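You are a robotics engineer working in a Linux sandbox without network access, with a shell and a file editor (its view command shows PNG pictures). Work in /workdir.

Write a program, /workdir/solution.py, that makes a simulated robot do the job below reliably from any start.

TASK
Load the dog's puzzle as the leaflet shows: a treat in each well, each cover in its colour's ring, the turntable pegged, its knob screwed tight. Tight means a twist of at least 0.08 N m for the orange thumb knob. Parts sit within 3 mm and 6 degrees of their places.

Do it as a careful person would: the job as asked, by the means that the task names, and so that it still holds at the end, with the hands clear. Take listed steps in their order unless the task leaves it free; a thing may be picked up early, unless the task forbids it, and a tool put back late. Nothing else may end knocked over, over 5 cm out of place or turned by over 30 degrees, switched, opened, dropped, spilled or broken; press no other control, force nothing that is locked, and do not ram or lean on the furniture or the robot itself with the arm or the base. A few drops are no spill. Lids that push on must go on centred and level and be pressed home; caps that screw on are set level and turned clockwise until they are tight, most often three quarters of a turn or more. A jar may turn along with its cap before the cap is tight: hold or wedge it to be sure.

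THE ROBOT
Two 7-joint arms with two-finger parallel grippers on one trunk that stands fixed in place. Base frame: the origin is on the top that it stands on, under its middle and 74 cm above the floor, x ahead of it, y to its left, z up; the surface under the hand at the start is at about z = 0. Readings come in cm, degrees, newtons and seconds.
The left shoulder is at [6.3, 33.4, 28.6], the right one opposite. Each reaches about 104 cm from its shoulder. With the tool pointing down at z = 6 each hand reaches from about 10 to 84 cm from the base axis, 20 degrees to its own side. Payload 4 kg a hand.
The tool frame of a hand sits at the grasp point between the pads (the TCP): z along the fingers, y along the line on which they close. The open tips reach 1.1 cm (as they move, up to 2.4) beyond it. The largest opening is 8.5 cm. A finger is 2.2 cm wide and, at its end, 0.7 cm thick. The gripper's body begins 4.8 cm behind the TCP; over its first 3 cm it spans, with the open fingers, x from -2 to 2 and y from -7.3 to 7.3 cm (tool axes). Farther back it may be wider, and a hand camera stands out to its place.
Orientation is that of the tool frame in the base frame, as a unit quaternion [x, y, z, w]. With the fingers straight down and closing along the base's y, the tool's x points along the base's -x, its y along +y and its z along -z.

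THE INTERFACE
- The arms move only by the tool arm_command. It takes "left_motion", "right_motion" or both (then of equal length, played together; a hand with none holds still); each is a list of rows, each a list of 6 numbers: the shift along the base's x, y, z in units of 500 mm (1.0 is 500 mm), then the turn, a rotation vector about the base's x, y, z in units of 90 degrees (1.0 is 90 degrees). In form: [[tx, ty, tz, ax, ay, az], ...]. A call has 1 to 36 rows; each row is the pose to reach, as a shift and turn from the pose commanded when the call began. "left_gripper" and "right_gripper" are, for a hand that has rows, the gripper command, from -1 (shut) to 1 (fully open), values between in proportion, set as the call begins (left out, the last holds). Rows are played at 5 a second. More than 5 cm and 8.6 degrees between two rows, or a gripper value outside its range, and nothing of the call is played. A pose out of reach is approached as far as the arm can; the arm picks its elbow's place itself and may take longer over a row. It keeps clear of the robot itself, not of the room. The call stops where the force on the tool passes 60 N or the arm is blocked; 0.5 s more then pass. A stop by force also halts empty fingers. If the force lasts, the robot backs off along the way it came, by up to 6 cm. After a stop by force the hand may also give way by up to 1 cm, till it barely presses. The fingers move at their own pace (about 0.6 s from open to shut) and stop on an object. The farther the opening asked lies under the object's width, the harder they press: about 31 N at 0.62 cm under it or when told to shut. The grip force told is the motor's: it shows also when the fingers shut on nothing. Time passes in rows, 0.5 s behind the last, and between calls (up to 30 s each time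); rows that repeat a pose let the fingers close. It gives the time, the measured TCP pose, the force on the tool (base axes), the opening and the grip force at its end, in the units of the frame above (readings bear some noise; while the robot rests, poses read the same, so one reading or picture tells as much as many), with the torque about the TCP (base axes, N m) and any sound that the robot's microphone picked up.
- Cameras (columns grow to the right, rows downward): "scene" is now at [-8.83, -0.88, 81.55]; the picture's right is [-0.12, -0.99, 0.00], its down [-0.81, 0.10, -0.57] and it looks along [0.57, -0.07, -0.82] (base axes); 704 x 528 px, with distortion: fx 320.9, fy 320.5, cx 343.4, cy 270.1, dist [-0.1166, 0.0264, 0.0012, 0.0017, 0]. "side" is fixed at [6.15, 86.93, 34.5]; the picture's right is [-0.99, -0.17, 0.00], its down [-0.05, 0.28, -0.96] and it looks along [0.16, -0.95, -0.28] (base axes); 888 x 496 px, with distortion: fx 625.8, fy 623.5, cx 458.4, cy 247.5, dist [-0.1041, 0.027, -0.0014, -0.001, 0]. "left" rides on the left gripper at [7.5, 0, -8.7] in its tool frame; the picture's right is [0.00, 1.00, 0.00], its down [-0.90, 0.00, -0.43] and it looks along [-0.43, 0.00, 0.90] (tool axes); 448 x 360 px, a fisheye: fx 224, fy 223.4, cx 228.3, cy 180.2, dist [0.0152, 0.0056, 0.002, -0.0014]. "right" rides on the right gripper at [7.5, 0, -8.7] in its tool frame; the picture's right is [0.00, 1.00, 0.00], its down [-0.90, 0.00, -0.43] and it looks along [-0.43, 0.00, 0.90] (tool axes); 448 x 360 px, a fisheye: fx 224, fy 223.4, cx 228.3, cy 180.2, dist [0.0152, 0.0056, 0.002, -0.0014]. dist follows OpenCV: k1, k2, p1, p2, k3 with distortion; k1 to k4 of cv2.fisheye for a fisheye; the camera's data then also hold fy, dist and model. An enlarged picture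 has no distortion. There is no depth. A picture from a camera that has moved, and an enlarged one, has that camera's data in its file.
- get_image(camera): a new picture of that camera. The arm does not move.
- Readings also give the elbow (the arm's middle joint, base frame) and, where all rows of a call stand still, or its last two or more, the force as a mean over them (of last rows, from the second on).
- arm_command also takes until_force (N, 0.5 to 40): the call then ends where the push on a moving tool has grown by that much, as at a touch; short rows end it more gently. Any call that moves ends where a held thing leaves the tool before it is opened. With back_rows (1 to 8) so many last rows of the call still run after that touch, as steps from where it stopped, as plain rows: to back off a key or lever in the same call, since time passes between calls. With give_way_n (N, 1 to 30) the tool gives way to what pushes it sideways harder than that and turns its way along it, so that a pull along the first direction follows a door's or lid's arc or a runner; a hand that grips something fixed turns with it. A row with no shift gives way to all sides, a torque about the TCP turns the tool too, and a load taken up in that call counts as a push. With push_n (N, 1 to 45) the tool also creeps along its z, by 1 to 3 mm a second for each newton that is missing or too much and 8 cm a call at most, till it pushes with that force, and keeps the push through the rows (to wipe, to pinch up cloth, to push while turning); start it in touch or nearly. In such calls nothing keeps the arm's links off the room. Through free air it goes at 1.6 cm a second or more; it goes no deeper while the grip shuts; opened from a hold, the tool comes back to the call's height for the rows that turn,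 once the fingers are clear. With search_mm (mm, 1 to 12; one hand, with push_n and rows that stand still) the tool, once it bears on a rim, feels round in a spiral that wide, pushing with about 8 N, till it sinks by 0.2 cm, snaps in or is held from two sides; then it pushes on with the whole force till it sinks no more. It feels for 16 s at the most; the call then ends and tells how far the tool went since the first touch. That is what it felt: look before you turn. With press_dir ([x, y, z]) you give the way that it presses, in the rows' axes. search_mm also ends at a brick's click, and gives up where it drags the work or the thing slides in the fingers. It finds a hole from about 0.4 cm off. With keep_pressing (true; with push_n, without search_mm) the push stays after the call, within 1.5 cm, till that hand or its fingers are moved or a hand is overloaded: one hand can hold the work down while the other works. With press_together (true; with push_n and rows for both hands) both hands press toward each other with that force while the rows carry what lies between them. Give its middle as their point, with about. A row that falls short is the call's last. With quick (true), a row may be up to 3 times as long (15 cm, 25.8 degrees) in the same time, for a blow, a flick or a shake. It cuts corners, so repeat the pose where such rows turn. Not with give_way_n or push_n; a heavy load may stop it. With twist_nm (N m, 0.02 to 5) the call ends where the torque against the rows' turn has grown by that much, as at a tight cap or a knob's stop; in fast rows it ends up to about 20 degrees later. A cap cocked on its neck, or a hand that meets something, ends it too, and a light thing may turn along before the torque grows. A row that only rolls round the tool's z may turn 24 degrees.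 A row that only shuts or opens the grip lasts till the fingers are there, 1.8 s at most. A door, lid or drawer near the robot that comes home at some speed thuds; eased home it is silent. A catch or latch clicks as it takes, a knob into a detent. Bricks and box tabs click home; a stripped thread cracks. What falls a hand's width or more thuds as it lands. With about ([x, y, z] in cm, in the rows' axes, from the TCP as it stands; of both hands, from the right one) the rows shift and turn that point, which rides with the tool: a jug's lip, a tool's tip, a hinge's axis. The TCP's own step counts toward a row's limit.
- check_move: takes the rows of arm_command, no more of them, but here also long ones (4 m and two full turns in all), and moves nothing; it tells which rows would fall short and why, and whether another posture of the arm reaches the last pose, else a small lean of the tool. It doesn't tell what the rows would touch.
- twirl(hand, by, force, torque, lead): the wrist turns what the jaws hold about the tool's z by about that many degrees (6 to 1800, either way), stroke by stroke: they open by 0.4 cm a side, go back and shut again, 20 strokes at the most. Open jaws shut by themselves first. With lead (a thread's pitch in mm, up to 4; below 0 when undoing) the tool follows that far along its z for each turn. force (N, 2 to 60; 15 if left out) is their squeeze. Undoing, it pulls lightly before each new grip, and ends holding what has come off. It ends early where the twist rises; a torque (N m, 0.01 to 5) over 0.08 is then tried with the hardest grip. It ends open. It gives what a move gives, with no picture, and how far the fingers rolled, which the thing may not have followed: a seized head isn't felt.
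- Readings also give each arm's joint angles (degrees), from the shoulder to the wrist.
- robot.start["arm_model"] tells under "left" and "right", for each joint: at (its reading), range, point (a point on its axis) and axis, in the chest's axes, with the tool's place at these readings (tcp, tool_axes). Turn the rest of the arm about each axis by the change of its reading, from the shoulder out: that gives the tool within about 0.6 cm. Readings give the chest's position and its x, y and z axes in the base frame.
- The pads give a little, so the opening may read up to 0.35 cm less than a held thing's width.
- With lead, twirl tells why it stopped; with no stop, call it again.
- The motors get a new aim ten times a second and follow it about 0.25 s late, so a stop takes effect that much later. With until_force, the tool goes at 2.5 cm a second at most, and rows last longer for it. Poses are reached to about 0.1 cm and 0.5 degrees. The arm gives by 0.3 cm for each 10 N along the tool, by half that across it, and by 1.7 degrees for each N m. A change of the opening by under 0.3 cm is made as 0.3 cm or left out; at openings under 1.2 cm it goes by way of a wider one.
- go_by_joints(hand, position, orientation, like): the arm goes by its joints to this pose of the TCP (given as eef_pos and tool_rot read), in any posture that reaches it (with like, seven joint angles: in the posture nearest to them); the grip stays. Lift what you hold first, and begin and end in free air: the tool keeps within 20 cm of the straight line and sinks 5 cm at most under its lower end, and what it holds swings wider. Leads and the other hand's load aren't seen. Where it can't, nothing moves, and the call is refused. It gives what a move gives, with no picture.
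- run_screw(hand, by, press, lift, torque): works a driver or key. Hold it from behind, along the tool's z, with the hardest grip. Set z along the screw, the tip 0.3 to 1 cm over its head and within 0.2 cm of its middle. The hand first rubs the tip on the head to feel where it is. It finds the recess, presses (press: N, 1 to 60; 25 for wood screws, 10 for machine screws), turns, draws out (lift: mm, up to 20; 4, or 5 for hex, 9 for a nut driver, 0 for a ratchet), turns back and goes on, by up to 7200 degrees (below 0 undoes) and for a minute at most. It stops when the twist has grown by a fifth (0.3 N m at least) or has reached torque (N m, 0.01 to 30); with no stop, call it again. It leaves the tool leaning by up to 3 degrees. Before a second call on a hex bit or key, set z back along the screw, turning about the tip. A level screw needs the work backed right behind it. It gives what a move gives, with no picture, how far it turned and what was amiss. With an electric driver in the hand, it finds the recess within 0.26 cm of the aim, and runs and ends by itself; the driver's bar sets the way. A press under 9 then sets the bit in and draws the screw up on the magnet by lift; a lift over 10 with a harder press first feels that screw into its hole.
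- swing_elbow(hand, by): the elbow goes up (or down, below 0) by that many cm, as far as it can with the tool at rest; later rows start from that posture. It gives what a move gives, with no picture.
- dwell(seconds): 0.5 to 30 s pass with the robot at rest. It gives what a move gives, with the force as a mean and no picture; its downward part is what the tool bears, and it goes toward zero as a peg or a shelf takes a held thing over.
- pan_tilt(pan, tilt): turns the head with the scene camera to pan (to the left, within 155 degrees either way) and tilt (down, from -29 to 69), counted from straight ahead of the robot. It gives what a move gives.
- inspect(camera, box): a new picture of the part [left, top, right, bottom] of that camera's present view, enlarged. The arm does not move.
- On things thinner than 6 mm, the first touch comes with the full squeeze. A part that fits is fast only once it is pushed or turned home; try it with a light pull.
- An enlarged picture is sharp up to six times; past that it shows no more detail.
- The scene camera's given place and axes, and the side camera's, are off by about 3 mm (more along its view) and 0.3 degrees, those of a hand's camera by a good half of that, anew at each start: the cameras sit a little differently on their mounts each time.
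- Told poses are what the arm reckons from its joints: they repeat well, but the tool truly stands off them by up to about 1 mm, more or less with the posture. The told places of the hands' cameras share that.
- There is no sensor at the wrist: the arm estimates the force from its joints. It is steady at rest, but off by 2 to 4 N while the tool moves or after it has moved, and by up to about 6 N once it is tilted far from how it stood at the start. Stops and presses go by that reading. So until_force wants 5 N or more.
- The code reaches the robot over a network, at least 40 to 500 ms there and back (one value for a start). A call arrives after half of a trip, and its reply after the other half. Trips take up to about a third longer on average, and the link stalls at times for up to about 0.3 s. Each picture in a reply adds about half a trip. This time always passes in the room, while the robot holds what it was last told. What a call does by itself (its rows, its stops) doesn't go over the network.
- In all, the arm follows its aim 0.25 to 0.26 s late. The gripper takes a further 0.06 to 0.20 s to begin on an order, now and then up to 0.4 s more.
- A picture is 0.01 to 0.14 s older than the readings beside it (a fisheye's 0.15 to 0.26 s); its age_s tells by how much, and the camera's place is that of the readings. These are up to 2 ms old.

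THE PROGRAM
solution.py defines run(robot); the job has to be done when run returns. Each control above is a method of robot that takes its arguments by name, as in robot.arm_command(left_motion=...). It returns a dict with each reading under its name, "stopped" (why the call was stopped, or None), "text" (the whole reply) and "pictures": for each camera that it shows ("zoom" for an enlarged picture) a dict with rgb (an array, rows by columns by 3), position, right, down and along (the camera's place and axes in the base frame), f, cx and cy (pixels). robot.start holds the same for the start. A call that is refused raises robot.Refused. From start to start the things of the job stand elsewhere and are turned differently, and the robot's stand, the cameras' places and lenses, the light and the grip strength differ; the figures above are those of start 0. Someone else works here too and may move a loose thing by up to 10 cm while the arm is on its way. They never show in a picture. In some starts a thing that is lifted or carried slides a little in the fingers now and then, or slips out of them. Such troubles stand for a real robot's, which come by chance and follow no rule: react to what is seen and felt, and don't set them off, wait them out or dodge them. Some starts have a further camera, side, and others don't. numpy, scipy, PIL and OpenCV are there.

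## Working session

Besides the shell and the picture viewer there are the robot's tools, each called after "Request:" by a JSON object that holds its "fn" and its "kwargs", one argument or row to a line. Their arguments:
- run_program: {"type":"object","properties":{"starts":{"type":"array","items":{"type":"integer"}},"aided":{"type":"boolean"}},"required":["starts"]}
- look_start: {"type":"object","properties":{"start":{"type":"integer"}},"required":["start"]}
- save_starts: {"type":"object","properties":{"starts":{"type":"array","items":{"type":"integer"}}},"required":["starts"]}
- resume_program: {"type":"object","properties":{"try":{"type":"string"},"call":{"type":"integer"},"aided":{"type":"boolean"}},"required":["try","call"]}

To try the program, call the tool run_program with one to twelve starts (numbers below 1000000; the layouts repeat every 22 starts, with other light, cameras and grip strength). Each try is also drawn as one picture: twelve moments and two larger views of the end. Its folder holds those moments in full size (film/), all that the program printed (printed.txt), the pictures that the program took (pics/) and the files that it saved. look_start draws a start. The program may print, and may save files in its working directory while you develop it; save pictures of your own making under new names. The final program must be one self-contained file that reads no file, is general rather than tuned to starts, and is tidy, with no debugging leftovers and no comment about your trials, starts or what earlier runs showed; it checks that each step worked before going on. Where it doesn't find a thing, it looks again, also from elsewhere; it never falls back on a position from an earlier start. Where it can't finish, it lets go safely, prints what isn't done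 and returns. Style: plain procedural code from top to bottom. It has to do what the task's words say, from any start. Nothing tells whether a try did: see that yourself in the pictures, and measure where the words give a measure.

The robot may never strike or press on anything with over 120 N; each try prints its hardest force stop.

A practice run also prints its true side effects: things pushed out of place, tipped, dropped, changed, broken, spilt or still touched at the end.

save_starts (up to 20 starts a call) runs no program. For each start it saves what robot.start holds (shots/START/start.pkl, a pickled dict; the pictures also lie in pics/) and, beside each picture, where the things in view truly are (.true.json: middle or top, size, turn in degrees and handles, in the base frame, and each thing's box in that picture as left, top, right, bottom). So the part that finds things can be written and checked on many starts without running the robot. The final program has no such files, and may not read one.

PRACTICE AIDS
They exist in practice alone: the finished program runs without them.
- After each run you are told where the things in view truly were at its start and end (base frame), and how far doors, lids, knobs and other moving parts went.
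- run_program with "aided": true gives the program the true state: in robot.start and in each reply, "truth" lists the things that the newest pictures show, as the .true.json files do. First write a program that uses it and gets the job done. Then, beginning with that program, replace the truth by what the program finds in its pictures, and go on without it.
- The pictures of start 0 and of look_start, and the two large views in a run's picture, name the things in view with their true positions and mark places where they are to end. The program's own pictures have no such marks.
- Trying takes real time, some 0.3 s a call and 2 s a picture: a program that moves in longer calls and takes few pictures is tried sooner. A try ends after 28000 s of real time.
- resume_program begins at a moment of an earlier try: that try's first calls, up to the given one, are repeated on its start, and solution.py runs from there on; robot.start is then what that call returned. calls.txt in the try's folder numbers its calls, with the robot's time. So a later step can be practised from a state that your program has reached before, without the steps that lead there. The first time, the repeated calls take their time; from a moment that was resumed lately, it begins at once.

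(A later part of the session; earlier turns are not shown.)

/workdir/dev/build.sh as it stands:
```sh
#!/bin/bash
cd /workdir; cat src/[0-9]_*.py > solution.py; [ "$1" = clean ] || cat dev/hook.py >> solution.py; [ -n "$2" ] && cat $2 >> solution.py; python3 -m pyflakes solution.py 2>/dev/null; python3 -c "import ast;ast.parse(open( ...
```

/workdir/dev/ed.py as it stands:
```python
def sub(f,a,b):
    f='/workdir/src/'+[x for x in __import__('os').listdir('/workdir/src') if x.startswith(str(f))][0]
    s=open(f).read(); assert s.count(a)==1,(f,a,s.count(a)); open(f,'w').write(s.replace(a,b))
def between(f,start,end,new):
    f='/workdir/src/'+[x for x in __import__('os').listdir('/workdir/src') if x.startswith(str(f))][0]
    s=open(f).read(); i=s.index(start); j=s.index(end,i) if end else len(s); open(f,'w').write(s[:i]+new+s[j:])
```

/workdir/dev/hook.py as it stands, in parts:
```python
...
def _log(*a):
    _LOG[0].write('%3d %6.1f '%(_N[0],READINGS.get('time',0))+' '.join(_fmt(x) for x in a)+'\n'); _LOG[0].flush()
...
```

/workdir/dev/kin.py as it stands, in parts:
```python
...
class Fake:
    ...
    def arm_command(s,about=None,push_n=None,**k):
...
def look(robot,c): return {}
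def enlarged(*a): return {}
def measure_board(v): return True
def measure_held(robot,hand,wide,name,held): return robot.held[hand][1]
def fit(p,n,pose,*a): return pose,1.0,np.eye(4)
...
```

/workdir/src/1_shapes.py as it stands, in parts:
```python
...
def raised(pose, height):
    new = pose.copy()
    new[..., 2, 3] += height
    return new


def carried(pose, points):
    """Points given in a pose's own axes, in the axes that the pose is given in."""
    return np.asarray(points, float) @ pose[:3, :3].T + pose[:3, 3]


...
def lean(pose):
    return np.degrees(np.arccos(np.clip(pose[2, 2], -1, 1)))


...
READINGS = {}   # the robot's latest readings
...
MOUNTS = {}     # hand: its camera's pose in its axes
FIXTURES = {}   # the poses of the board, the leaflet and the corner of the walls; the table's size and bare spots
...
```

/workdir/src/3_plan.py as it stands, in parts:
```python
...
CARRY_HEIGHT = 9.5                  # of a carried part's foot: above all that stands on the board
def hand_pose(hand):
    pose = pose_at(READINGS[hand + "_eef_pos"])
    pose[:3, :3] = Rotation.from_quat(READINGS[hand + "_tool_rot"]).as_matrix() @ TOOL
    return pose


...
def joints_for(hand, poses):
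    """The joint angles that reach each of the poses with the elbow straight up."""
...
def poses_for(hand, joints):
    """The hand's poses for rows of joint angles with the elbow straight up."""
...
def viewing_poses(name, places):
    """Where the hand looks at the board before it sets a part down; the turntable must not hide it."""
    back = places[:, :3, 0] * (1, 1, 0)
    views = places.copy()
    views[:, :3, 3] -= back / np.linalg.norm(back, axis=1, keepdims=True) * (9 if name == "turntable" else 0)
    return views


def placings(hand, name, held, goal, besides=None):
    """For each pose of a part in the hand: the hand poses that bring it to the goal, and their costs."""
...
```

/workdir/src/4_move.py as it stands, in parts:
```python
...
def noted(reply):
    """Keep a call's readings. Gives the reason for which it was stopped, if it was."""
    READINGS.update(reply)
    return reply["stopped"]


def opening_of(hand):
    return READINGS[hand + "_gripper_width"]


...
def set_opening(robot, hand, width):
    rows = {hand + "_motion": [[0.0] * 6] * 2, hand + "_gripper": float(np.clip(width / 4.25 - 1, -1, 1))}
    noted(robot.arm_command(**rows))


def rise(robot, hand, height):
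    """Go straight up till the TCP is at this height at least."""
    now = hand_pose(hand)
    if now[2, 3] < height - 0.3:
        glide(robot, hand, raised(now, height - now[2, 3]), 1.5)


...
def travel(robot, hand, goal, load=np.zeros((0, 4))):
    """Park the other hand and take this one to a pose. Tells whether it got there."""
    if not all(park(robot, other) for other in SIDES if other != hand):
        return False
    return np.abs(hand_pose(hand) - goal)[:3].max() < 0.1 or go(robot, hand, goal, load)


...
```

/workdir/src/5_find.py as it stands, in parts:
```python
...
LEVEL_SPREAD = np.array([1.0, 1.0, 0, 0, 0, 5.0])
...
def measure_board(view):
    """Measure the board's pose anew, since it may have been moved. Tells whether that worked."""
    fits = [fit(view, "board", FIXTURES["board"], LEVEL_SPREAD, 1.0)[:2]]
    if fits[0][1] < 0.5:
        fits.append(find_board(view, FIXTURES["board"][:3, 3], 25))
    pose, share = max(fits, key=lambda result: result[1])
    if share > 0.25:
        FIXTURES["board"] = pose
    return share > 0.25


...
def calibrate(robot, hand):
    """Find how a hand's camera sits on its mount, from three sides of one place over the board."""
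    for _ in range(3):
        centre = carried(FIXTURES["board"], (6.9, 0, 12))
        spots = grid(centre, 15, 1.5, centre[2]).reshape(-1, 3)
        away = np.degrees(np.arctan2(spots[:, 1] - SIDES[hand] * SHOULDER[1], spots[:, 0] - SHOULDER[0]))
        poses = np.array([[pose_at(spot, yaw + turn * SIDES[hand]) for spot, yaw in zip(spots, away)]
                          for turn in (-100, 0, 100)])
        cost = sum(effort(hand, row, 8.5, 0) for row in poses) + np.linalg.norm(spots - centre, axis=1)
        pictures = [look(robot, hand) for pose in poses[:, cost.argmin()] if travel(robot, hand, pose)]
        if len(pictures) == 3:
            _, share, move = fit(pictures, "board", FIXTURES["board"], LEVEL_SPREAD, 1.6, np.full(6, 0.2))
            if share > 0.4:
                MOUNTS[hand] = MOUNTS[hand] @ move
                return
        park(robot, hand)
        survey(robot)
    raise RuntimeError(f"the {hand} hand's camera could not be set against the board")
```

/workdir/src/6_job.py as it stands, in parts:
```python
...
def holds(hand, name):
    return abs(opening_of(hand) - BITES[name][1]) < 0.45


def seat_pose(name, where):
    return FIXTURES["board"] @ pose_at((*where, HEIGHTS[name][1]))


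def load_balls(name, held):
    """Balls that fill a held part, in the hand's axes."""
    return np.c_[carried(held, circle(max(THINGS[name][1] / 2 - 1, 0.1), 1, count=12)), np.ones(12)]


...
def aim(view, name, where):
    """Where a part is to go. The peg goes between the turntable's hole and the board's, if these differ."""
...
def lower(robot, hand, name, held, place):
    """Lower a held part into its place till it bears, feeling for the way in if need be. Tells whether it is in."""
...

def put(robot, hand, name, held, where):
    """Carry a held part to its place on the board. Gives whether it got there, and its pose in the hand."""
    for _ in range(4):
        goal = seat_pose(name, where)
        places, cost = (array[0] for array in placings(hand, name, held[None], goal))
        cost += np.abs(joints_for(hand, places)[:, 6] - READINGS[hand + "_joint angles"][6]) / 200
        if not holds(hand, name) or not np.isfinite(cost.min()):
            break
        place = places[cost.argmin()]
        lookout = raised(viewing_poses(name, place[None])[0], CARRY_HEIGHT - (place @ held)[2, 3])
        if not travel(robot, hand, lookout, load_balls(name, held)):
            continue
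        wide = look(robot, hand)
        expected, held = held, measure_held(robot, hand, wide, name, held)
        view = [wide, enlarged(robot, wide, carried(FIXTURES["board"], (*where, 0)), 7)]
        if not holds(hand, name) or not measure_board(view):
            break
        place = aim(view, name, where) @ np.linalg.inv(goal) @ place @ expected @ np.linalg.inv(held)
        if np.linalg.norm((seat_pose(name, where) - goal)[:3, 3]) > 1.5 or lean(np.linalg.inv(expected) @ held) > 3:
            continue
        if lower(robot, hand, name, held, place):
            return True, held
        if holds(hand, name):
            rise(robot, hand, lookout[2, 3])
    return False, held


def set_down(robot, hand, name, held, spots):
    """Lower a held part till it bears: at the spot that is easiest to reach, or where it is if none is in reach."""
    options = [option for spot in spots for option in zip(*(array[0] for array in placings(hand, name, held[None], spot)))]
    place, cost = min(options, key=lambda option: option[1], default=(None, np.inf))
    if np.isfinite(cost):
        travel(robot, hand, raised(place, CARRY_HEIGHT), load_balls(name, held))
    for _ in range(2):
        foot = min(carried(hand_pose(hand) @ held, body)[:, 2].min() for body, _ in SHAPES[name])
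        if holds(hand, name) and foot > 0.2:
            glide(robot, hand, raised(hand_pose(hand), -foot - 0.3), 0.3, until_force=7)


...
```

```bash
cd /workdir && cat > /tmp/e.py <<'EOF'
exec(open('/workdir/dev/ed.py').read())
sub(5,'''    fits = [fit(view, "board", FIXTURES["board"], LEVEL_SPREAD, 1.0)[:2]]
    if fits[0][1] < 0.5:
''','''    fits = [fit(view, "board", FIXTURES["board"], LEVEL_SPREAD, reach)[:2] for reach in (0.2, 0.5, 1.0)]
    if max(share for _, share in fits) < 0.4:
''')
sub(5,'''            _, share, move = fit(pictures, "board", FIXTURES["board"], LEVEL_SPREAD, 1.6, np.full(6, 0.2))
            if share > 0.4:
                MOUNTS[hand] = MOUNTS[hand] @ move
''','''            board, share, move = fit(pictures, "board", FIXTURES["board"], LEVEL_SPREAD, 1.6, np.full(6, 0.2))
            if share > 0.4:
                FIXTURES["board"], MOUNTS[hand] = board, MOUNTS[hand] @ move
''')
between(6,'def put(','def set_down(','''def put(robot, hand, name, held, where):
    """Carry a held part to its place on the board. Gives whether it got there, and its pose in the hand."""
    tried = []
    for _ in range(4):
        goal = seat_pose(name, where)
        places, cost = (array[0] for array in placings(hand, name, held[None], goal))
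        cost += np.abs(joints_for(hand, places)[:, 6] - READINGS[hand + "_joint angles"][6]) / 200
        cost += 3 * sum(places[:, :3, 0] @ place[:3, 0] > 0.7 for place in tried)
        if not holds(hand, name) or not np.isfinite(cost.min()):
            break
        place = places[cost.argmin()]
        tried.append(place)
        lookout = raised(viewing_poses(name, place[None])[0], CARRY_HEIGHT - (place @ held)[2, 3])
        if not travel(robot, hand, lookout, load_balls(name, held)):
            continue
        wide = look(robot, hand)
        if not holds(hand, name):
            break
        expected, held = held, measure_held(robot, hand, wide, name, held)
        view = [wide, enlarged(robot, wide, carried(FIXTURES["board"], (*where, 0)), 7)]
        if (not measure_board(view) or np.linalg.norm((seat_pose(name, where) - goal)[:3, 3]) > 1.5
                or lean(np.linalg.inv(expected) @ held) > 3):
            continue
        place = aim(view, name, where) @ np.linalg.inv(goal) @ place @ expected @ np.linalg.inv(held)
        if lower(robot, hand, name, held, place):
            return True, held
        if holds(hand, name):
            rise(robot, hand, lookout[2, 3])
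    return False, held


''')
EOF
python3 /tmp/e.py
cat > dev/drops.py <<'EOF'


# ================= DEV: deliberate drops =================
_go0=go; _DROPPED={}; _RNG=[None]; _CUR=[None]
_inst=install
def install(robot,name):
    _CUR[0]=name; return _inst(robot,name)
def go(robot,hand,goal,load=np.zeros((0,4))):
    name=_CUR[0]
    if _RNG[0] is None: _RNG[0]=np.random.default_rng(int(abs(FIXTURES['board'][0,3])*1e4)+SEED)
    if len(load) and _DROPPED.get(name,0)<DROPS.get(name,0) and holds(hand,name):
        _DROPPED[name]=_DROPPED.get(name,0)+1
        a,b=joints_for(hand,np.array([hand_pose(hand),goal])); f=_RNG[0].uniform(0,1)
        mid=poses_for(hand,(a+(b-a)*f)[None])[0]
        _go0(robot,hand,mid,load); _log('!! DROP',name,'at',hand_pose(hand),'f',f)
        d=(goal-mid)[:3,3]*(1,1,0); d=d/max(np.linalg.norm(d),1e-6)*min(np.linalg.norm(d),8)
        rows=[[*(d*k/4/50),0,0,0] for k in range(1,5)]
        noted(robot.arm_command(**{hand+'_motion':rows,hand+'_gripper':float((opening_of(hand)+.6)/4.25-1)}))
        set_opening(robot,hand,0)
        return False
    return _go0(robot,hand,goal,load)
SEED=1
DROPS={'treat':2,'turntable':1,'peg':1,'knob':1,'green cover':1,'yellow cover':1,'red cover':1}
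EOF
dev/build.sh x dev/drops.py; python3 dev/kin.py 3 7
```

```text
1319 solution.py
3 ok t457 cpu3 tr:L0 tr:L0 tr:L8 tr:L0 tr:L0 tu:R8 pe:R0 kn:R0 gr:R0 ye:R0 re:L24 ['limit right [  -3.   17.    0.   85.   -0.   78. -177.]'] 
7 ok t469 cpu3 tr:R8 tr:L0 tr:L0 tr:L8 tr:L8 tu:R0 pe:L0 kn:L0 gr:R0 ye:L0 re:L0 [] 
```

Request:
{"fn": "run_program", "kwargs": {
  "starts": [0,2,9,11,12,16,17,21],
  "aided": true
}}

```text
start 0: the program ran to its end; ended at 1152 s after 902 calls; force stops 0; side effects: none; picture: runs/013_start0/film.png
truly, at the start (base frame, cm): puzzle board middle [24.3, -12.0, 3.2], turned -101.0 degrees; dog treat middle [33.2, -37.9, 1.3], turned -97.0 degrees; dog treat middle [32.0, -43.0, 1.3], turned -117.0 degrees; dog treat middle [30.3, -47.9, 1.3], turned -85.0 degrees; dog treat middle [27.5, -39.0, 1.3], turned -110.0 degrees; dog treat middle [26.0, -44.2, 1.3], turned -91.0 degrees; red puzzle cover middle [20.8, -57.9, 1.9], turned 139.0 degrees; yellow puzzle cover middle [34.3, 36.6, 1.9], turned 33.0 degrees; green puzzle cover middle [43.9, -24.5, 1.9], turned 145.0 degrees; puzzle turntable middle [19.5, 16.5, 1.0], turned 69.0 degrees; locking peg middle [40.3, 2.2, 2.6], turned -101.0 degrees; orange thumb knob middle [48.7, 8.2, 0.9], turned -161.0 degrees; leaflet middle [62.9, -13.5, 13.3], turned -90.0 degrees; treat tray middle [29.3, -42.3, 0.4], turned -105.0 degrees
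truly, at the end (base frame, cm): puzzle board middle [24.3, -12.0, 3.2], turned -101.0 degrees; dog treat middle [18.7, -16.5, 1.9], turned -10.0 degrees; dog treat middle [28.9, -8.4, 1.9], turned -101.0 degrees; dog treat middle [22.0, -23.4, 1.9], turned -12.0 degrees; dog treat middle [27.9, -18.2, 1.9], turned -96.0 degrees; dog treat middle [26.4, -1.0, 1.9], turned -11.0 degrees; red puzzle cover middle [27.8, -18.2, 4.4], turned 137.0 degrees; yellow puzzle cover middle [18.8, -16.6, 4.4], turned -87.0 degrees; green puzzle cover middle [22.2, -23.5, 4.4], turned 130.0 degrees; puzzle turntable middle [25.5, -5.3, 4.2], turned -100.0 degrees; locking peg middle [21.1, -4.5, 4.1], turned -86.0 degrees; orange thumb knob middle [25.5, -5.3, 6.3], turned -131.0 degrees
Done: the puzzle is loaded.
sim 1152.4 real 1556 calls 897

start 2: the program ran to its end; ended at 530 s after 544 calls; force stops 0; side effects: none; picture: runs/013_start2/film.png
truly, at the start (base frame, cm): puzzle board middle [26.5, 14.9, 3.2], turned -93.0 degrees; dog treat middle [25.9, -10.9, 1.3], turned -117.0 degrees; dog treat middle [23.1, -15.3, 1.3], turned -137.0 degrees; dog treat middle [19.8, -19.4, 1.3], turned -105.0 degrees; dog treat middle [20.2, -10.0, 1.3], turned -130.0 degrees; dog treat middle [17.0, -14.4, 1.3], turned -111.0 degrees; red puzzle cover middle [34.9, -18.3, 1.9], turned 6.0 degrees; yellow puzzle cover middle [46.0, 10.6, 1.9], turned -169.0 degrees; green puzzle cover middle [48.0, -1.3, 1.9], turned 86.0 degrees; puzzle turntable middle [34.7, 43.5, 1.0], turned -43.0 degrees; locking peg middle [48.8, 45.1, 2.6], turned -122.0 degrees; orange thumb knob middle [48.2, 22.4, 0.9], turned -174.0 degrees; leaflet middle [63.2, 17.5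, 13.3], turned -86.0 degrees; treat tray middle [20.8, -13.7, 0.4], turned -125.0 degrees; peg stand middle [37.0, 57.5, 1.5], turned -90.0 degrees
truly, at the end (base frame, cm): puzzle board middle [26.5, 14.9, 3.2], turned -93.0 degrees; dog treat middle [30.9, 9.1, 1.9], turned -93.0 degrees; dog treat middle [30.7, 19.2, 1.9], turned 177.0 degrees; dog treat middle [29.7, -2.5, 0.9], turned -32.0 degrees; dog treat middle [27.1, 26.2, 1.9], turned -94.0 degrees; dog treat middle [21.7, 9.5, 1.9], turned -91.0 degrees; red puzzle cover middle [34.9, -18.3, 1.9], turned 6.0 degrees; yellow puzzle cover middle [46.0, 10.6, 1.9], turned -169.0 degrees; green puzzle cover middle [48.0, -1.3, 1.9], turned 86.0 degrees; puzzle turntable middle [34.7, 43.5, 1.0], turned -43.0 degrees; locking peg middle [48.8, 45.1, 2.6], turned -122.0 degrees; orange thumb knob middle [48.2, 22.4, 0.9], turned -174.0 degrees
Stopped: the treat could not be brought to its place. Not done: treat, turntable, peg, knob, green cover, yellow cover, red cover.
sim 525.0 real 680 calls 544

start 9: the program ran to its end; ended at 1183 s after 837 calls; force stops 0; side effects: none; picture: runs/013_start9/film.png
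truly, at the start (base frame, cm): puzzle board middle [20.4, -6.0, 3.2], turned -89.0 degrees; dog treat middle [27.7, -31.4, 1.3], turned -111.0 degrees; dog treat middle [25.3, -36.1, 1.3], turned -131.0 degrees; dog treat middle [22.6, -40.5, 1.3], turned -99.0 degrees; dog treat middle [21.9, -31.1, 1.3], turned -124.0 degrees; dog treat middle [19.2, -35.8, 1.3], turned -105.0 degrees; red puzzle cover middle [37.7, -39.9, 1.9], turned -159.0 degrees; yellow puzzle cover middle [41.4, -6.4, 1.9], turned -149.0 degrees; green puzzle cover middle [37.2, -18.9, 1.9], turned -158.0 degrees; puzzle turntable middle [24.9, 22.6, 1.0], turned 82.0 degrees; locking peg middle [17.8, 40.8, 2.6], turned 61.0 degrees; orange thumb knob middle [36.8, 23.0, 0.9], turned 3.0 degrees; leaflet middle [57.8, -4.8, 13.3], turned -85.0 degrees
truly, at the end (base frame, cm): puzzle board middle [20.4, -6.0, 3.2], turned -89.0 degrees; dog treat middle [15.9, -11.4, 1.9], turned -89.0 degrees; dog treat middle [20.6, -17.7, 1.9], turned -89.0 degrees; dog treat middle [25.2, -11.5, 1.9], turned -89.0 degrees; dog treat middle [20.2, 5.3, 1.9], turned -179.0 degrees; dog treat middle [24.1, -1.4, 1.9], turned -90.0 degrees; red puzzle cover middle [37.7, -39.9, 1.9], turned -159.0 degrees; yellow puzzle cover middle [41.4, -6.4, 1.9], turned -149.0 degrees; green puzzle cover middle [37.2, -18.9, 1.9], turned -158.0 degrees; puzzle turntable middle [16.0, 11.8, 3.5], turned -41.0 degrees; locking peg middle [17.8, 40.8, 2.6], turned 61.0 degrees; orange thumb knob middle [36.8, 23.0, 0.9], turned 3.0 degrees
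Stopped: the turntable could not be brought to its place. Not done: turntable, peg, knob, green cover, yellow cover, red cover.
sim 1183.0 real 1173 calls 837

start 11: the program ran to its end; ended at 397 s after 330 calls; force stops 0; side effects: none; picture: runs/013_start11/film.png
truly, at the start (base frame, cm): puzzle board middle [32.9, 10.5, 3.2], turned 173.0 degrees; dog treat middle [29.6, -5.4, 1.3], turned -76.0 degrees; dog treat middle [30.3, -10.6, 1.3], turned -96.0 degrees; dog treat middle [30.6, -15.8, 1.3], turned -64.0 degrees; dog treat middle [24.7, -8.4, 1.3], turned -89.0 degrees; dog treat middle [25.1, -13.8, 1.3], turned -70.0 degrees; red puzzle cover middle [49.3, -13.9, 1.9], turned -99.0 degrees; yellow puzzle cover middle [20.4, 26.9, 1.9], turned 27.0 degrees; green puzzle cover middle [46.3, -24.8, 1.9], turned -152.0 degrees; puzzle turntable middle [21.5, 51.1, 1.0], turned 134.0 degrees; locking peg middle [38.9, 45.9, 2.6], turned 81.0 degrees; orange thumb knob middle [56.1, 48.5, 0.9], turned -115.0 degrees; leaflet middle [61.1, 19.3, 13.3], turned -90.0 degrees; treat tray middle [27.6, -10.9, 0.4], turned -84.0 degrees; peg stand middle [37.0, 57.5, 1.5], turned -90.0 degrees
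truly, at the end (base frame, cm): puzzle board middle [32.7, 9.5, 3.2], turned 170.0 degrees; dog treat middle [43.9, 7.6, 3.6], turned -100.0 degrees; dog treat middle [28.2, 15.0, 1.9], turned -98.0 degrees; dog treat middle [43.9, 7.3, 1.9], turned -7.0 degrees; dog treat middle [26.5, 6.0, 1.9], turned -101.0 degrees; dog treat middle [36.3, 4.9, 1.9], turned -7.0 degrees; red puzzle cover middle [49.3, -13.9, 1.9], turned -99.0 degrees; yellow puzzle cover middle [20.4, 26.9, 1.9], turned 27.0 degrees; green puzzle cover middle [46.3, -24.8, 1.9], turned -152.0 degrees; puzzle turntable middle [21.5, 51.1, 1.0], turned 134.0 degrees; locking peg middle [38.9, 45.9, 2.6], turned 81.0 degrees; orange thumb knob middle [56.1, 48.5, 0.9], turned -115.0 degrees
Stopped: the treat could not be brought to its place. Not done: treat, turntable, peg, knob, green cover, yellow cover, red cover.
sim 396.6 real 413 calls 314

start 12: the program ran to its end; ended at 996 s after 758 calls; force stops 0; side effects: none; picture: runs/013_start12/film.png
truly, at the start (base frame, cm): puzzle board middle [30.4, -2.4, 3.2], turned 167.0 degrees; dog treat middle [28.8, -29.7, 1.3], turned -95.0 degrees; dog treat middle [27.8, -34.8, 1.3], turned -115.0 degrees; dog treat middle [26.4, -39.8, 1.3], turned -83.0 degrees; dog treat middle [23.2, -31.0, 1.3], turned -108.0 degrees; dog treat middle [21.9, -36.2, 1.3], turned -89.0 degrees; red puzzle cover middle [38.1, -32.2, 1.9], turned 68.0 degrees; yellow puzzle cover middle [52.9, 29.9, 1.9], turned 113.0 degrees; green puzzle cover middle [40.0, -19.4, 1.9], turned 16.0 degrees; puzzle turntable middle [20.7, 20.0, 1.0], turned 85.0 degrees; locking peg middle [54.6, 42.1, 2.6], turned -98.0 degrees; orange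 thumb knob middle [39.6, 30.3, 0.9], turned 90.0 degrees; leaflet middle [63.8, -2.3, 13.3], turned -88.0 degrees; treat tray middle [25.1, -34.2, 0.4], turned -103.0 degrees
truly, at the end (base frame, cm): puzzle board middle [30.2, -3.4, 3.2], turned 164.0 degrees; dog treat middle [40.9, -6.5, 3.6], turned -17.0 degrees; dog treat middle [33.6, -8.4, 1.9], turned -106.0 degrees; dog treat middle [26.3, 2.5, 1.9], turned -16.0 degrees; dog treat middle [23.7, -6.3, 1.9], turned -108.0 degrees; dog treat middle [41.4, -6.9, 1.9], turned -9.0 degrees; red puzzle cover middle [38.1, -32.2, 1.9], turned 68.0 degrees; yellow puzzle cover middle [52.9, 29.9, 1.9], turned 113.0 degrees; green puzzle cover middle [40.0, -19.4, 1.9], turned 16.0 degrees; puzzle turntable middle [20.7, 20.0, 1.0], turned 85.0 degrees; locking peg middle [54.6, 42.1, 2.6], turned -98.0 degrees; orange thumb knob middle [39.6, 30.3, 0.9], turned 90.0 degrees
Stopped: the treat could not be brought to its place. Not done: treat, turntable, peg, knob, green cover, yellow cover, red cover.
sim 995.5 real 1072 calls 758

start 16: the program ran to its end; ended at 535 s after 342 calls; force stops 0; side effects: none; picture: runs/013_start16/film.png
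truly, at the start (base frame, cm): puzzle board middle [29.2, 5.4, 3.2], turned -91.0 degrees; dog treat middle [33.4, -20.5, 1.3], turned -112.0 degrees; dog treat middle [31.0, -25.1, 1.3], turned -132.0 degrees; dog treat middle [28.1, -29.5, 1.3], turned -100.0 degrees; dog treat middle [27.6, -20.1, 1.3], turned -125.0 degrees; dog treat middle [24.9, -24.7, 1.3], turned -106.0 degrees; red puzzle cover middle [46.3, 2.9, 1.9], turned 147.0 degrees; yellow puzzle cover middle [41.1, 31.0, 1.9], turned 42.0 degrees; green puzzle cover middle [9.9, 0.8, 1.9], turned -18.0 degrees; puzzle turntable middle [23.4, 33.3, 1.0], turned -172.0 degrees; locking peg middle [19.8, 46.7, 2.6], turned -73.0 degrees; orange thumb knob middle [47.4, 17.6, 0.9], turned 159.0 degrees; leaflet middle [62.5, 8.4, 13.3], turned -88.0 degrees; treat tray middle [28.6, -23.7, 0.4], turned -120.0 degrees; peg stand middle [37.0, 47.5, 1.5], turned -90.0 degrees
truly, at the end (base frame, cm): puzzle board middle [29.2, 5.4, 3.2], turned -91.0 degrees; dog treat middle [33.7, -0.2, 1.9], turned -91.0 degrees; dog treat middle [33.3, 9.9, 3.6], turned -91.0 degrees; dog treat middle [32.8, 10.2, 1.9], turned -166.0 degrees; dog treat middle [29.8, 17.0, 1.9], turned 48.0 degrees; dog treat middle [24.5, -0.1, 1.9], turned -91.0 degrees; red puzzle cover middle [46.3, 2.9, 1.9], turned 147.0 degrees; yellow puzzle cover middle [41.1, 31.0, 1.9], turned 42.0 degrees; green puzzle cover middle [9.9, 0.8, 1.9], turned -18.0 degrees; puzzle turntable middle [23.4, 33.3, 1.0], turned -172.0 degrees; locking peg middle [19.8, 46.7, 2.6], turned -73.0 degrees; orange thumb knob middle [47.4, 17.6, 0.9], turned 159.0 degrees
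Stopped: the treat could not be brought to its place. Not done: treat, turntable, peg, knob, green cover, yellow cover, red cover.
sim 535.2 real 480 calls 331

start 17: the program ran to its end; ended at 703 s after 653 calls; force stops 0; side effects: none; picture: runs/013_start17/film.png
truly, at the start (base frame, cm): puzzle board middle [21.3, 5.2, 3.2], turned 96.0 degrees; dog treat middle [23.8, -18.3, 1.3], turned -89.0 degrees; dog treat middle [23.4, -23.5, 1.3], turned -109.0 degrees; dog treat middle [22.4, -28.6, 1.3], turned -77.0 degrees; dog treat middle [18.4, -20.1, 1.3], turned -102.0 degrees; dog treat middle [17.6, -25.5, 1.3], turned -83.0 degrees; red puzzle cover middle [38.6, -21.3, 1.9], turned 154.0 degrees; yellow puzzle cover middle [47.6, 53.4, 1.9], turned 15.0 degrees; green puzzle cover middle [43.4, 5.5, 1.9], turned 161.0 degrees; puzzle turntable middle [21.7, 37.2, 1.0], turned 2.0 degrees; locking peg middle [55.7, 44.2, 2.6], turned 51.0 degrees; orange thumb knob middle [37.7, 35.6, 0.9], turned -144.0 degrees; leaflet middle [63.3, 3.7, 13.3], turned -86.0 degrees; treat tray middle [20.6, -23.1, 0.4], turned -97.0 degrees; peg stand middle [37.0, 47.5, 1.5], turned -90.0 degrees
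truly, at the end (base frame, cm): puzzle board middle [21.3, 5.2, 3.2], turned 96.0 degrees; dog treat middle [17.9, 0.3, 1.9], turned -86.0 degrees; dog treat middle [25.4, 11.2, 1.9], turned -84.0 degrees; dog treat middle [22.8, -8.2, 4.1], turned -87.0 degrees; dog treat middle [16.2, 10.1, 1.9], turned -174.0 degrees; dog treat middle [20.1, 16.7, 1.9], turned -175.0 degrees; red puzzle cover middle [38.6, -21.3, 1.9], turned 154.0 degrees; yellow puzzle cover middle [47.6, 53.4, 1.9], turned 15.0 degrees; green puzzle cover middle [43.4, 5.5, 1.9], turned 161.0 degrees; puzzle turntable middle [21.9, 2.9, 6.3], turned 77.0 degrees; locking peg middle [55.7, 44.2, 2.6], turned 51.0 degrees; orange thumb knob middle [37.7, 35.6, 0.9], turned -144.0 degrees
Stopped: the turntable could not be brought to its place. Not done: turntable, peg, knob, green cover, yellow cover, red cover.
sim 702.5 real 821 calls 653

start 21: the program ran to its end; ended at 931 s after 711 calls; force stops 0; side effects: none; picture: runs/013_start21/film.png
truly, at the start (base frame, cm): puzzle board middle [30.2, -22.3, 3.2], turned -2.0 degrees; dog treat middle [31.2, -39.4, 1.3], turned -72.0 degrees; dog treat middle [32.3, -44.5, 1.3], turned -92.0 degrees; dog treat middle [32.9, -49.7, 1.3], turned -60.0 degrees; dog treat middle [26.5, -42.8, 1.3], turned -85.0 degrees; dog treat middle [27.4, -48.1, 1.3], turned -66.0 degrees; red puzzle cover middle [41.4, -37.5, 1.9], turned -7.0 degrees; yellow puzzle cover middle [11.5, -4.0, 1.9], turned -146.0 degrees; green puzzle cover middle [51.0, -45.0, 1.9], turned 11.0 degrees; puzzle turntable middle [16.9, 17.5, 1.0], turned -89.0 degrees; locking peg middle [52.1, 20.1, 2.6], turned 125.0 degrees; orange thumb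 knob middle [40.6, 11.6, 0.9], turned -8.0 degrees; leaflet middle [63.4, -5.9, 13.3], turned -92.0 degrees; treat tray middle [29.6, -45.0, 0.4], turned -80.0 degrees
truly, at the end (base frame, cm): puzzle board middle [30.0, -21.9, 3.2], turned -3.0 degrees; dog treat middle [35.8, -17.6, 1.9], turned -1.0 degrees; dog treat middle [35.3, -26.8, 1.9], turned -91.0 degrees; dog treat middle [18.8, -21.5, 1.9], turned -5.0 degrees; dog treat middle [41.7, -22.5, 1.9], turned -6.0 degrees; dog treat middle [25.7, -17.8, 1.9], turned -6.0 degrees; red puzzle cover middle [41.4, -37.5, 1.9], turned -7.0 degrees; yellow puzzle cover middle [11.5, -4.0, 1.9], turned -146.0 degrees; green puzzle cover middle [51.0, -45.0, 1.9], turned 11.0 degrees; puzzle turntable middle [23.2, -21.5, 4.2], turned -3.0 degrees; locking peg middle [23.1, -11.0, 1.1], turned 84.0 degrees; orange thumb knob middle [40.6, 11.6, 0.9], turned -8.0 degrees
Stopped: the peg could not be brought to its place. Not done: peg, knob, green cover, yellow cover, red cover.
sim 925.5 real 1068 calls 711
```

```bash
cd /workdir; cat > dev/story.py <<'EOF'
import sys,re
d=sys.argv[1]; a=int(sys.argv[2]) if len(sys.argv)>2 else 0; b=int(sys.argv[3]) if len(sys.argv)>3 else 9999; mx=int(sys.argv[4]) if len(sys.argv)>4 else 45
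n=0
for l in open('runs/'+d+'/log.txt'):
    try: k=int(l.split()[0])
    except: print(l.rstrip()); continue
    if a<=k<=b and (any(x in l for x in('DROP','plan ','sight ','picked','put [','SEATED','>> search','GO FAIL','set_down','lowered False','REFUSED','tight')) or 'STOP' in l and 'as much' not in l):
        n+=1
        if n<=mx: print(re.sub(r'\s+',' ',l)[:175])
EOF
python3 dev/story.py 013_start2 230 340 30; echo; python3 dev/story.py 013_start11 50 330 60
```

```text
233 298.6 sight treat <16.97 -14.30 0.40 y69.0 l0.0> ERR [-0.03, 0.1, -0.05] yaw -0.0 tilt 0 
236 304.2 picked <0.22 0.00 -3.22 y90.3 l7.9> 
249 317.7 put [True <0.19 -0.03 -3.22 y90.3 l7.9>] 
254 321.9 SEATED treat <12.30 -4.60 -2.20 y-0.0 l0.0> ERR [-0.04, 0.09, -0.05] yaw -1.9 tilt 0 
254 321.9 >> search treat 
274 336.1 plan treat <29.33 -2.21 0.00 y-10.6 l0.0> -> [None None None] 
274 336.1 >> search treat 
292 348.8 plan treat <29.32 -2.21 0.00 y-10.7 l0.0> -> [None None None] 
292 348.8 >> search treat 
310 361.5 plan treat <29.32 -2.21 0.00 y-10.4 l0.0> -> [None None None] 
310 361.5 >> search treat 
328 374.3 plan treat <29.32 -2.21 0.00 y-10.0 l0.0> -> [None None None] 
328 374.3 >> search treat 

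 51 90.0 sight treat <30.47 -15.76 0.40 y25.4 l0.0> ERR [-0.13, 0.04, -0.05] yaw -0.6 tilt 0 
 59 97.1 sight treat <30.43 -15.79 0.40 y25.3 l0.0> ERR [-0.17, 0.01, -0.05] yaw -0.7 tilt 0 
 65 105.1 picked <-0.03 -0.00 -3.19 y90.4 l0.3> 
 66 106.6 !! DROP treat at <35.76 -9.22 13.06 y-49.3 l0.6> f 0.27 
 68 109.5 put [False <-0.03 -0.00 -3.19 y90.4 l0.3>] 
 73 112.8 !! NOT SEATED treat None ERR [7.39, 11.54, 0.55] yaw -20.8 tilt 0 
 76 114.5 sight treat <36.17 -7.85 0.00 y-38.6 l0.0> ERR [-0.13, -0.05, -0.05] yaw 0.4 tilt 0 
 76 114.5 plan treat <36.17 -7.85 0.00 y-38.6 l0.0> -> [right <36.17 -7.85 3.15 y-38.6 l0.0> None] 
 81 119.0 sight treat <36.21 -7.87 0.00 y-38.5 l0.0> ERR [-0.09, -0.07, -0.05] yaw 0.5 tilt 0 
 89 126.2 sight treat <36.18 -7.86 0.00 y-38.5 l0.0> ERR [-0.12, -0.06, -0.05] yaw 0.5 tilt 0 
 97 135.9 picked <0.04 -0.00 -3.18 y0.1 l0.2> 
 98 138.2 !! DROP treat at <43.62 7.41 12.78 y-10.7 l0.3> f 0.89 
100 141.1 put [False <0.04 -0.00 -3.18 y0.1 l0.2>] 
105 144.4 !! NOT SEATED treat None ERR [0.33, 1.63, -2.25] yaw 3.0 tilt 0 
108 146.1 sight treat <29.47 -5.55 0.40 y14.1 l0.0> ERR [-0.13, -0.15, -0.05] yaw 0.1 tilt 0 
108 146.1 plan treat <29.47 -5.55 0.40 y14.1 l0.0> -> [right <29.47 -5.55 3.55 y14.1 l0.0> None] 
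113 151.8 sight treat <29.57 -5.57 0.40 y13.4 l0.0> ERR [-0.03, -0.17, -0.05] yaw -0.6 tilt 0 
117 155.4 sight treat <29.56 -5.58 0.40 y13.5 l0.0> ERR [-0.04, -0.18, -0.05] yaw -0.5 tilt 0 
121 161.8 picked <0.02 -0.00 -3.15 y-0.1 l0.1> 
134 174.9 lowered False dz 1.19 dxy [0.21, 0.63] 
148 197.2 lowered False dz 0.50 dxy [0.03, 0.09] 
162 217.9 put [True <0.01 -0.02 -3.15 y-0.1 l0.1>] 
167 222.1 SEATED treat <-4.50 -0.00 -2.20 y0.0 l0.0> ERR [-0.09, 0.29, -0.05] yaw -2.9 tilt 90 
167 222.1 plan treat <25.21 -13.83 0.40 y19.1 l0.0> -> [right <25.42 -13.75 3.63 y19.1 l8.0> None] 
172 228.0 sight treat <25.05 -13.92 0.40 y19.6 l0.0> ERR [-0.05, -0.12, -0.05] yaw -0.4 tilt 0 
176 231.6 sight treat <25.06 -13.96 0.40 y19.4 l0.0> ERR [-0.04, -0.16, -0.05] yaw -0.6 tilt 0 
180 238.2 picked <0.29 -0.01 -3.28 y-0.1 l8.0> 
193 251.5 put [True <0.30 -0.10 -3.28 y-0.1 l8.0>] 
198 255.7 SEATED treat <2.25 3.90 -2.20 y0.0 l0.0> ERR [0.27, -0.0, -0.05] yaw -2.8 tilt 0 
198 255.7 plan treat <24.79 -8.45 0.40 y0.1 l0.0> -> [right <24.79 -8.45 3.55 y90.1 l0.0> None] 
203 261.3 sight treat <24.76 -8.56 0.40 y0.7 l0.0> ERR [0.06, -0.16, -0.05] yaw -0.3 tilt 0 
211 268.1 sight treat <24.77 -8.58 0.40 y0.7 l0.0> ERR [0.07, -0.18, -0.05] yaw -0.3 tilt 0 
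216 275.3 picked <-0.02 -0.00 -3.12 y-90.0 l0.2> 
225 284.3 put [True <-0.00 -0.16 -3.12 y-90.0 l0.2>] 
230 288.7 SEATED treat <12.30 4.60 -2.20 y0.0 l0.0> ERR [0.08, -0.11, -0.05] yaw 1.3 tilt 0 
230 288.7 plan treat <30.43 -10.61 0.40 y-6.5 l0.0> -> [right <30.43 -10.61 3.55 y83.5 l0.0> None] 
235 293.7 sight treat <30.39 -10.71 0.40 y-6.2 l0.0> ERR [0.09, -0.11, -0.05] yaw -0.2 tilt 0 
243 300.7 sight treat <30.40 -10.73 0.40 y-6.2 l0.0> ERR [0.1, -0.13, -0.05] yaw -0.2 tilt 0 
252 311.4 picked <0.00 -0.00 -3.19 y-89.6 l0.1> 
260 320.1 put [True <-0.02 -0.03 -3.19 y-89.6 l0.1>] 
265 324.2 SEATED treat <12.30 -4.60 -2.20 y-0.0 l0.0> ERR [-0.1, -0.12, -0.05] yaw -1.7 tilt 0 
265 324.2 >> search treat 
291 360.1 plan treat <-9.84 -31.28 0.00 y20.6 l0.0> -> [left <-10.05 -31.36 3.23 y-159.4 l8.0> None] 
296 371.2 !! REFUSED go_by_joints it found no way there; nothing moved 
296 371.2 !! GO FAILED left <-10.05 -31.36 12.73 y-159.4 l8.0> 
296 371.2 plan treat <-9.84 -31.28 0.00 y20.6 l0.0> -> [left <-9.92 -31.07 3.23 y110.6 l8.0> None] 
297 372.4 !! REFUSED go_by_joints it found no way there; nothing moved 
297 372.4 !! GO FAILED left <-9.92 -31.07 12.73 y110.6 l8.0> 
297 372.4 plan treat <-9.84 -31.28 0.00 y20.6 l0.0> -> [left <-9.84 -31.28 3.15 y-69.4 l0.0> None] 
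298 373.6 !! REFUSED go_by_joints it found no way there; nothing moved 
298 373.6 !! GO FAILED left <-9.84 -31.28 12.65 y-69.4 l0.0> 
298 373.6 plan treat <-9.84 -31.28 0.00 y20.6 l0.0> -> [left <-10.05 -31.36 3.23 y-159.4 l8.0> None] 
299 374.8 !! REFUSED go_by_joints it found no way there; nothing moved 
299 374.8 !! GO FAILED left <-10.05 -31.36 12.73 y-159.4 l8.0> 
299 374.8 plan treat <-9.84 -31.28 0.00 y20.6 l0.0> -> [left <-10.05 -31.36 3.23 y20.6 l8.0> None] 
300 375.9 !! REFUSED go_by_joints it found no way there; nothing moved 
300 375.9 !! GO FAILED left <-10.05 -31.36 12.73 y20.6 l8.0> 
300 375.9 plan treat <-9.84 -31.28 0.00 y20.6 l0.0> -> [left <-9.92 -31.07 3.23 y110.6 l8.0> None] 
301 377.1 !! REFUSED go_by_joints it found no way there; nothing moved 
301 377.1 !! GO FAILED left <-9.92 -31.07 12.73 y110.6 l8.0> 
```

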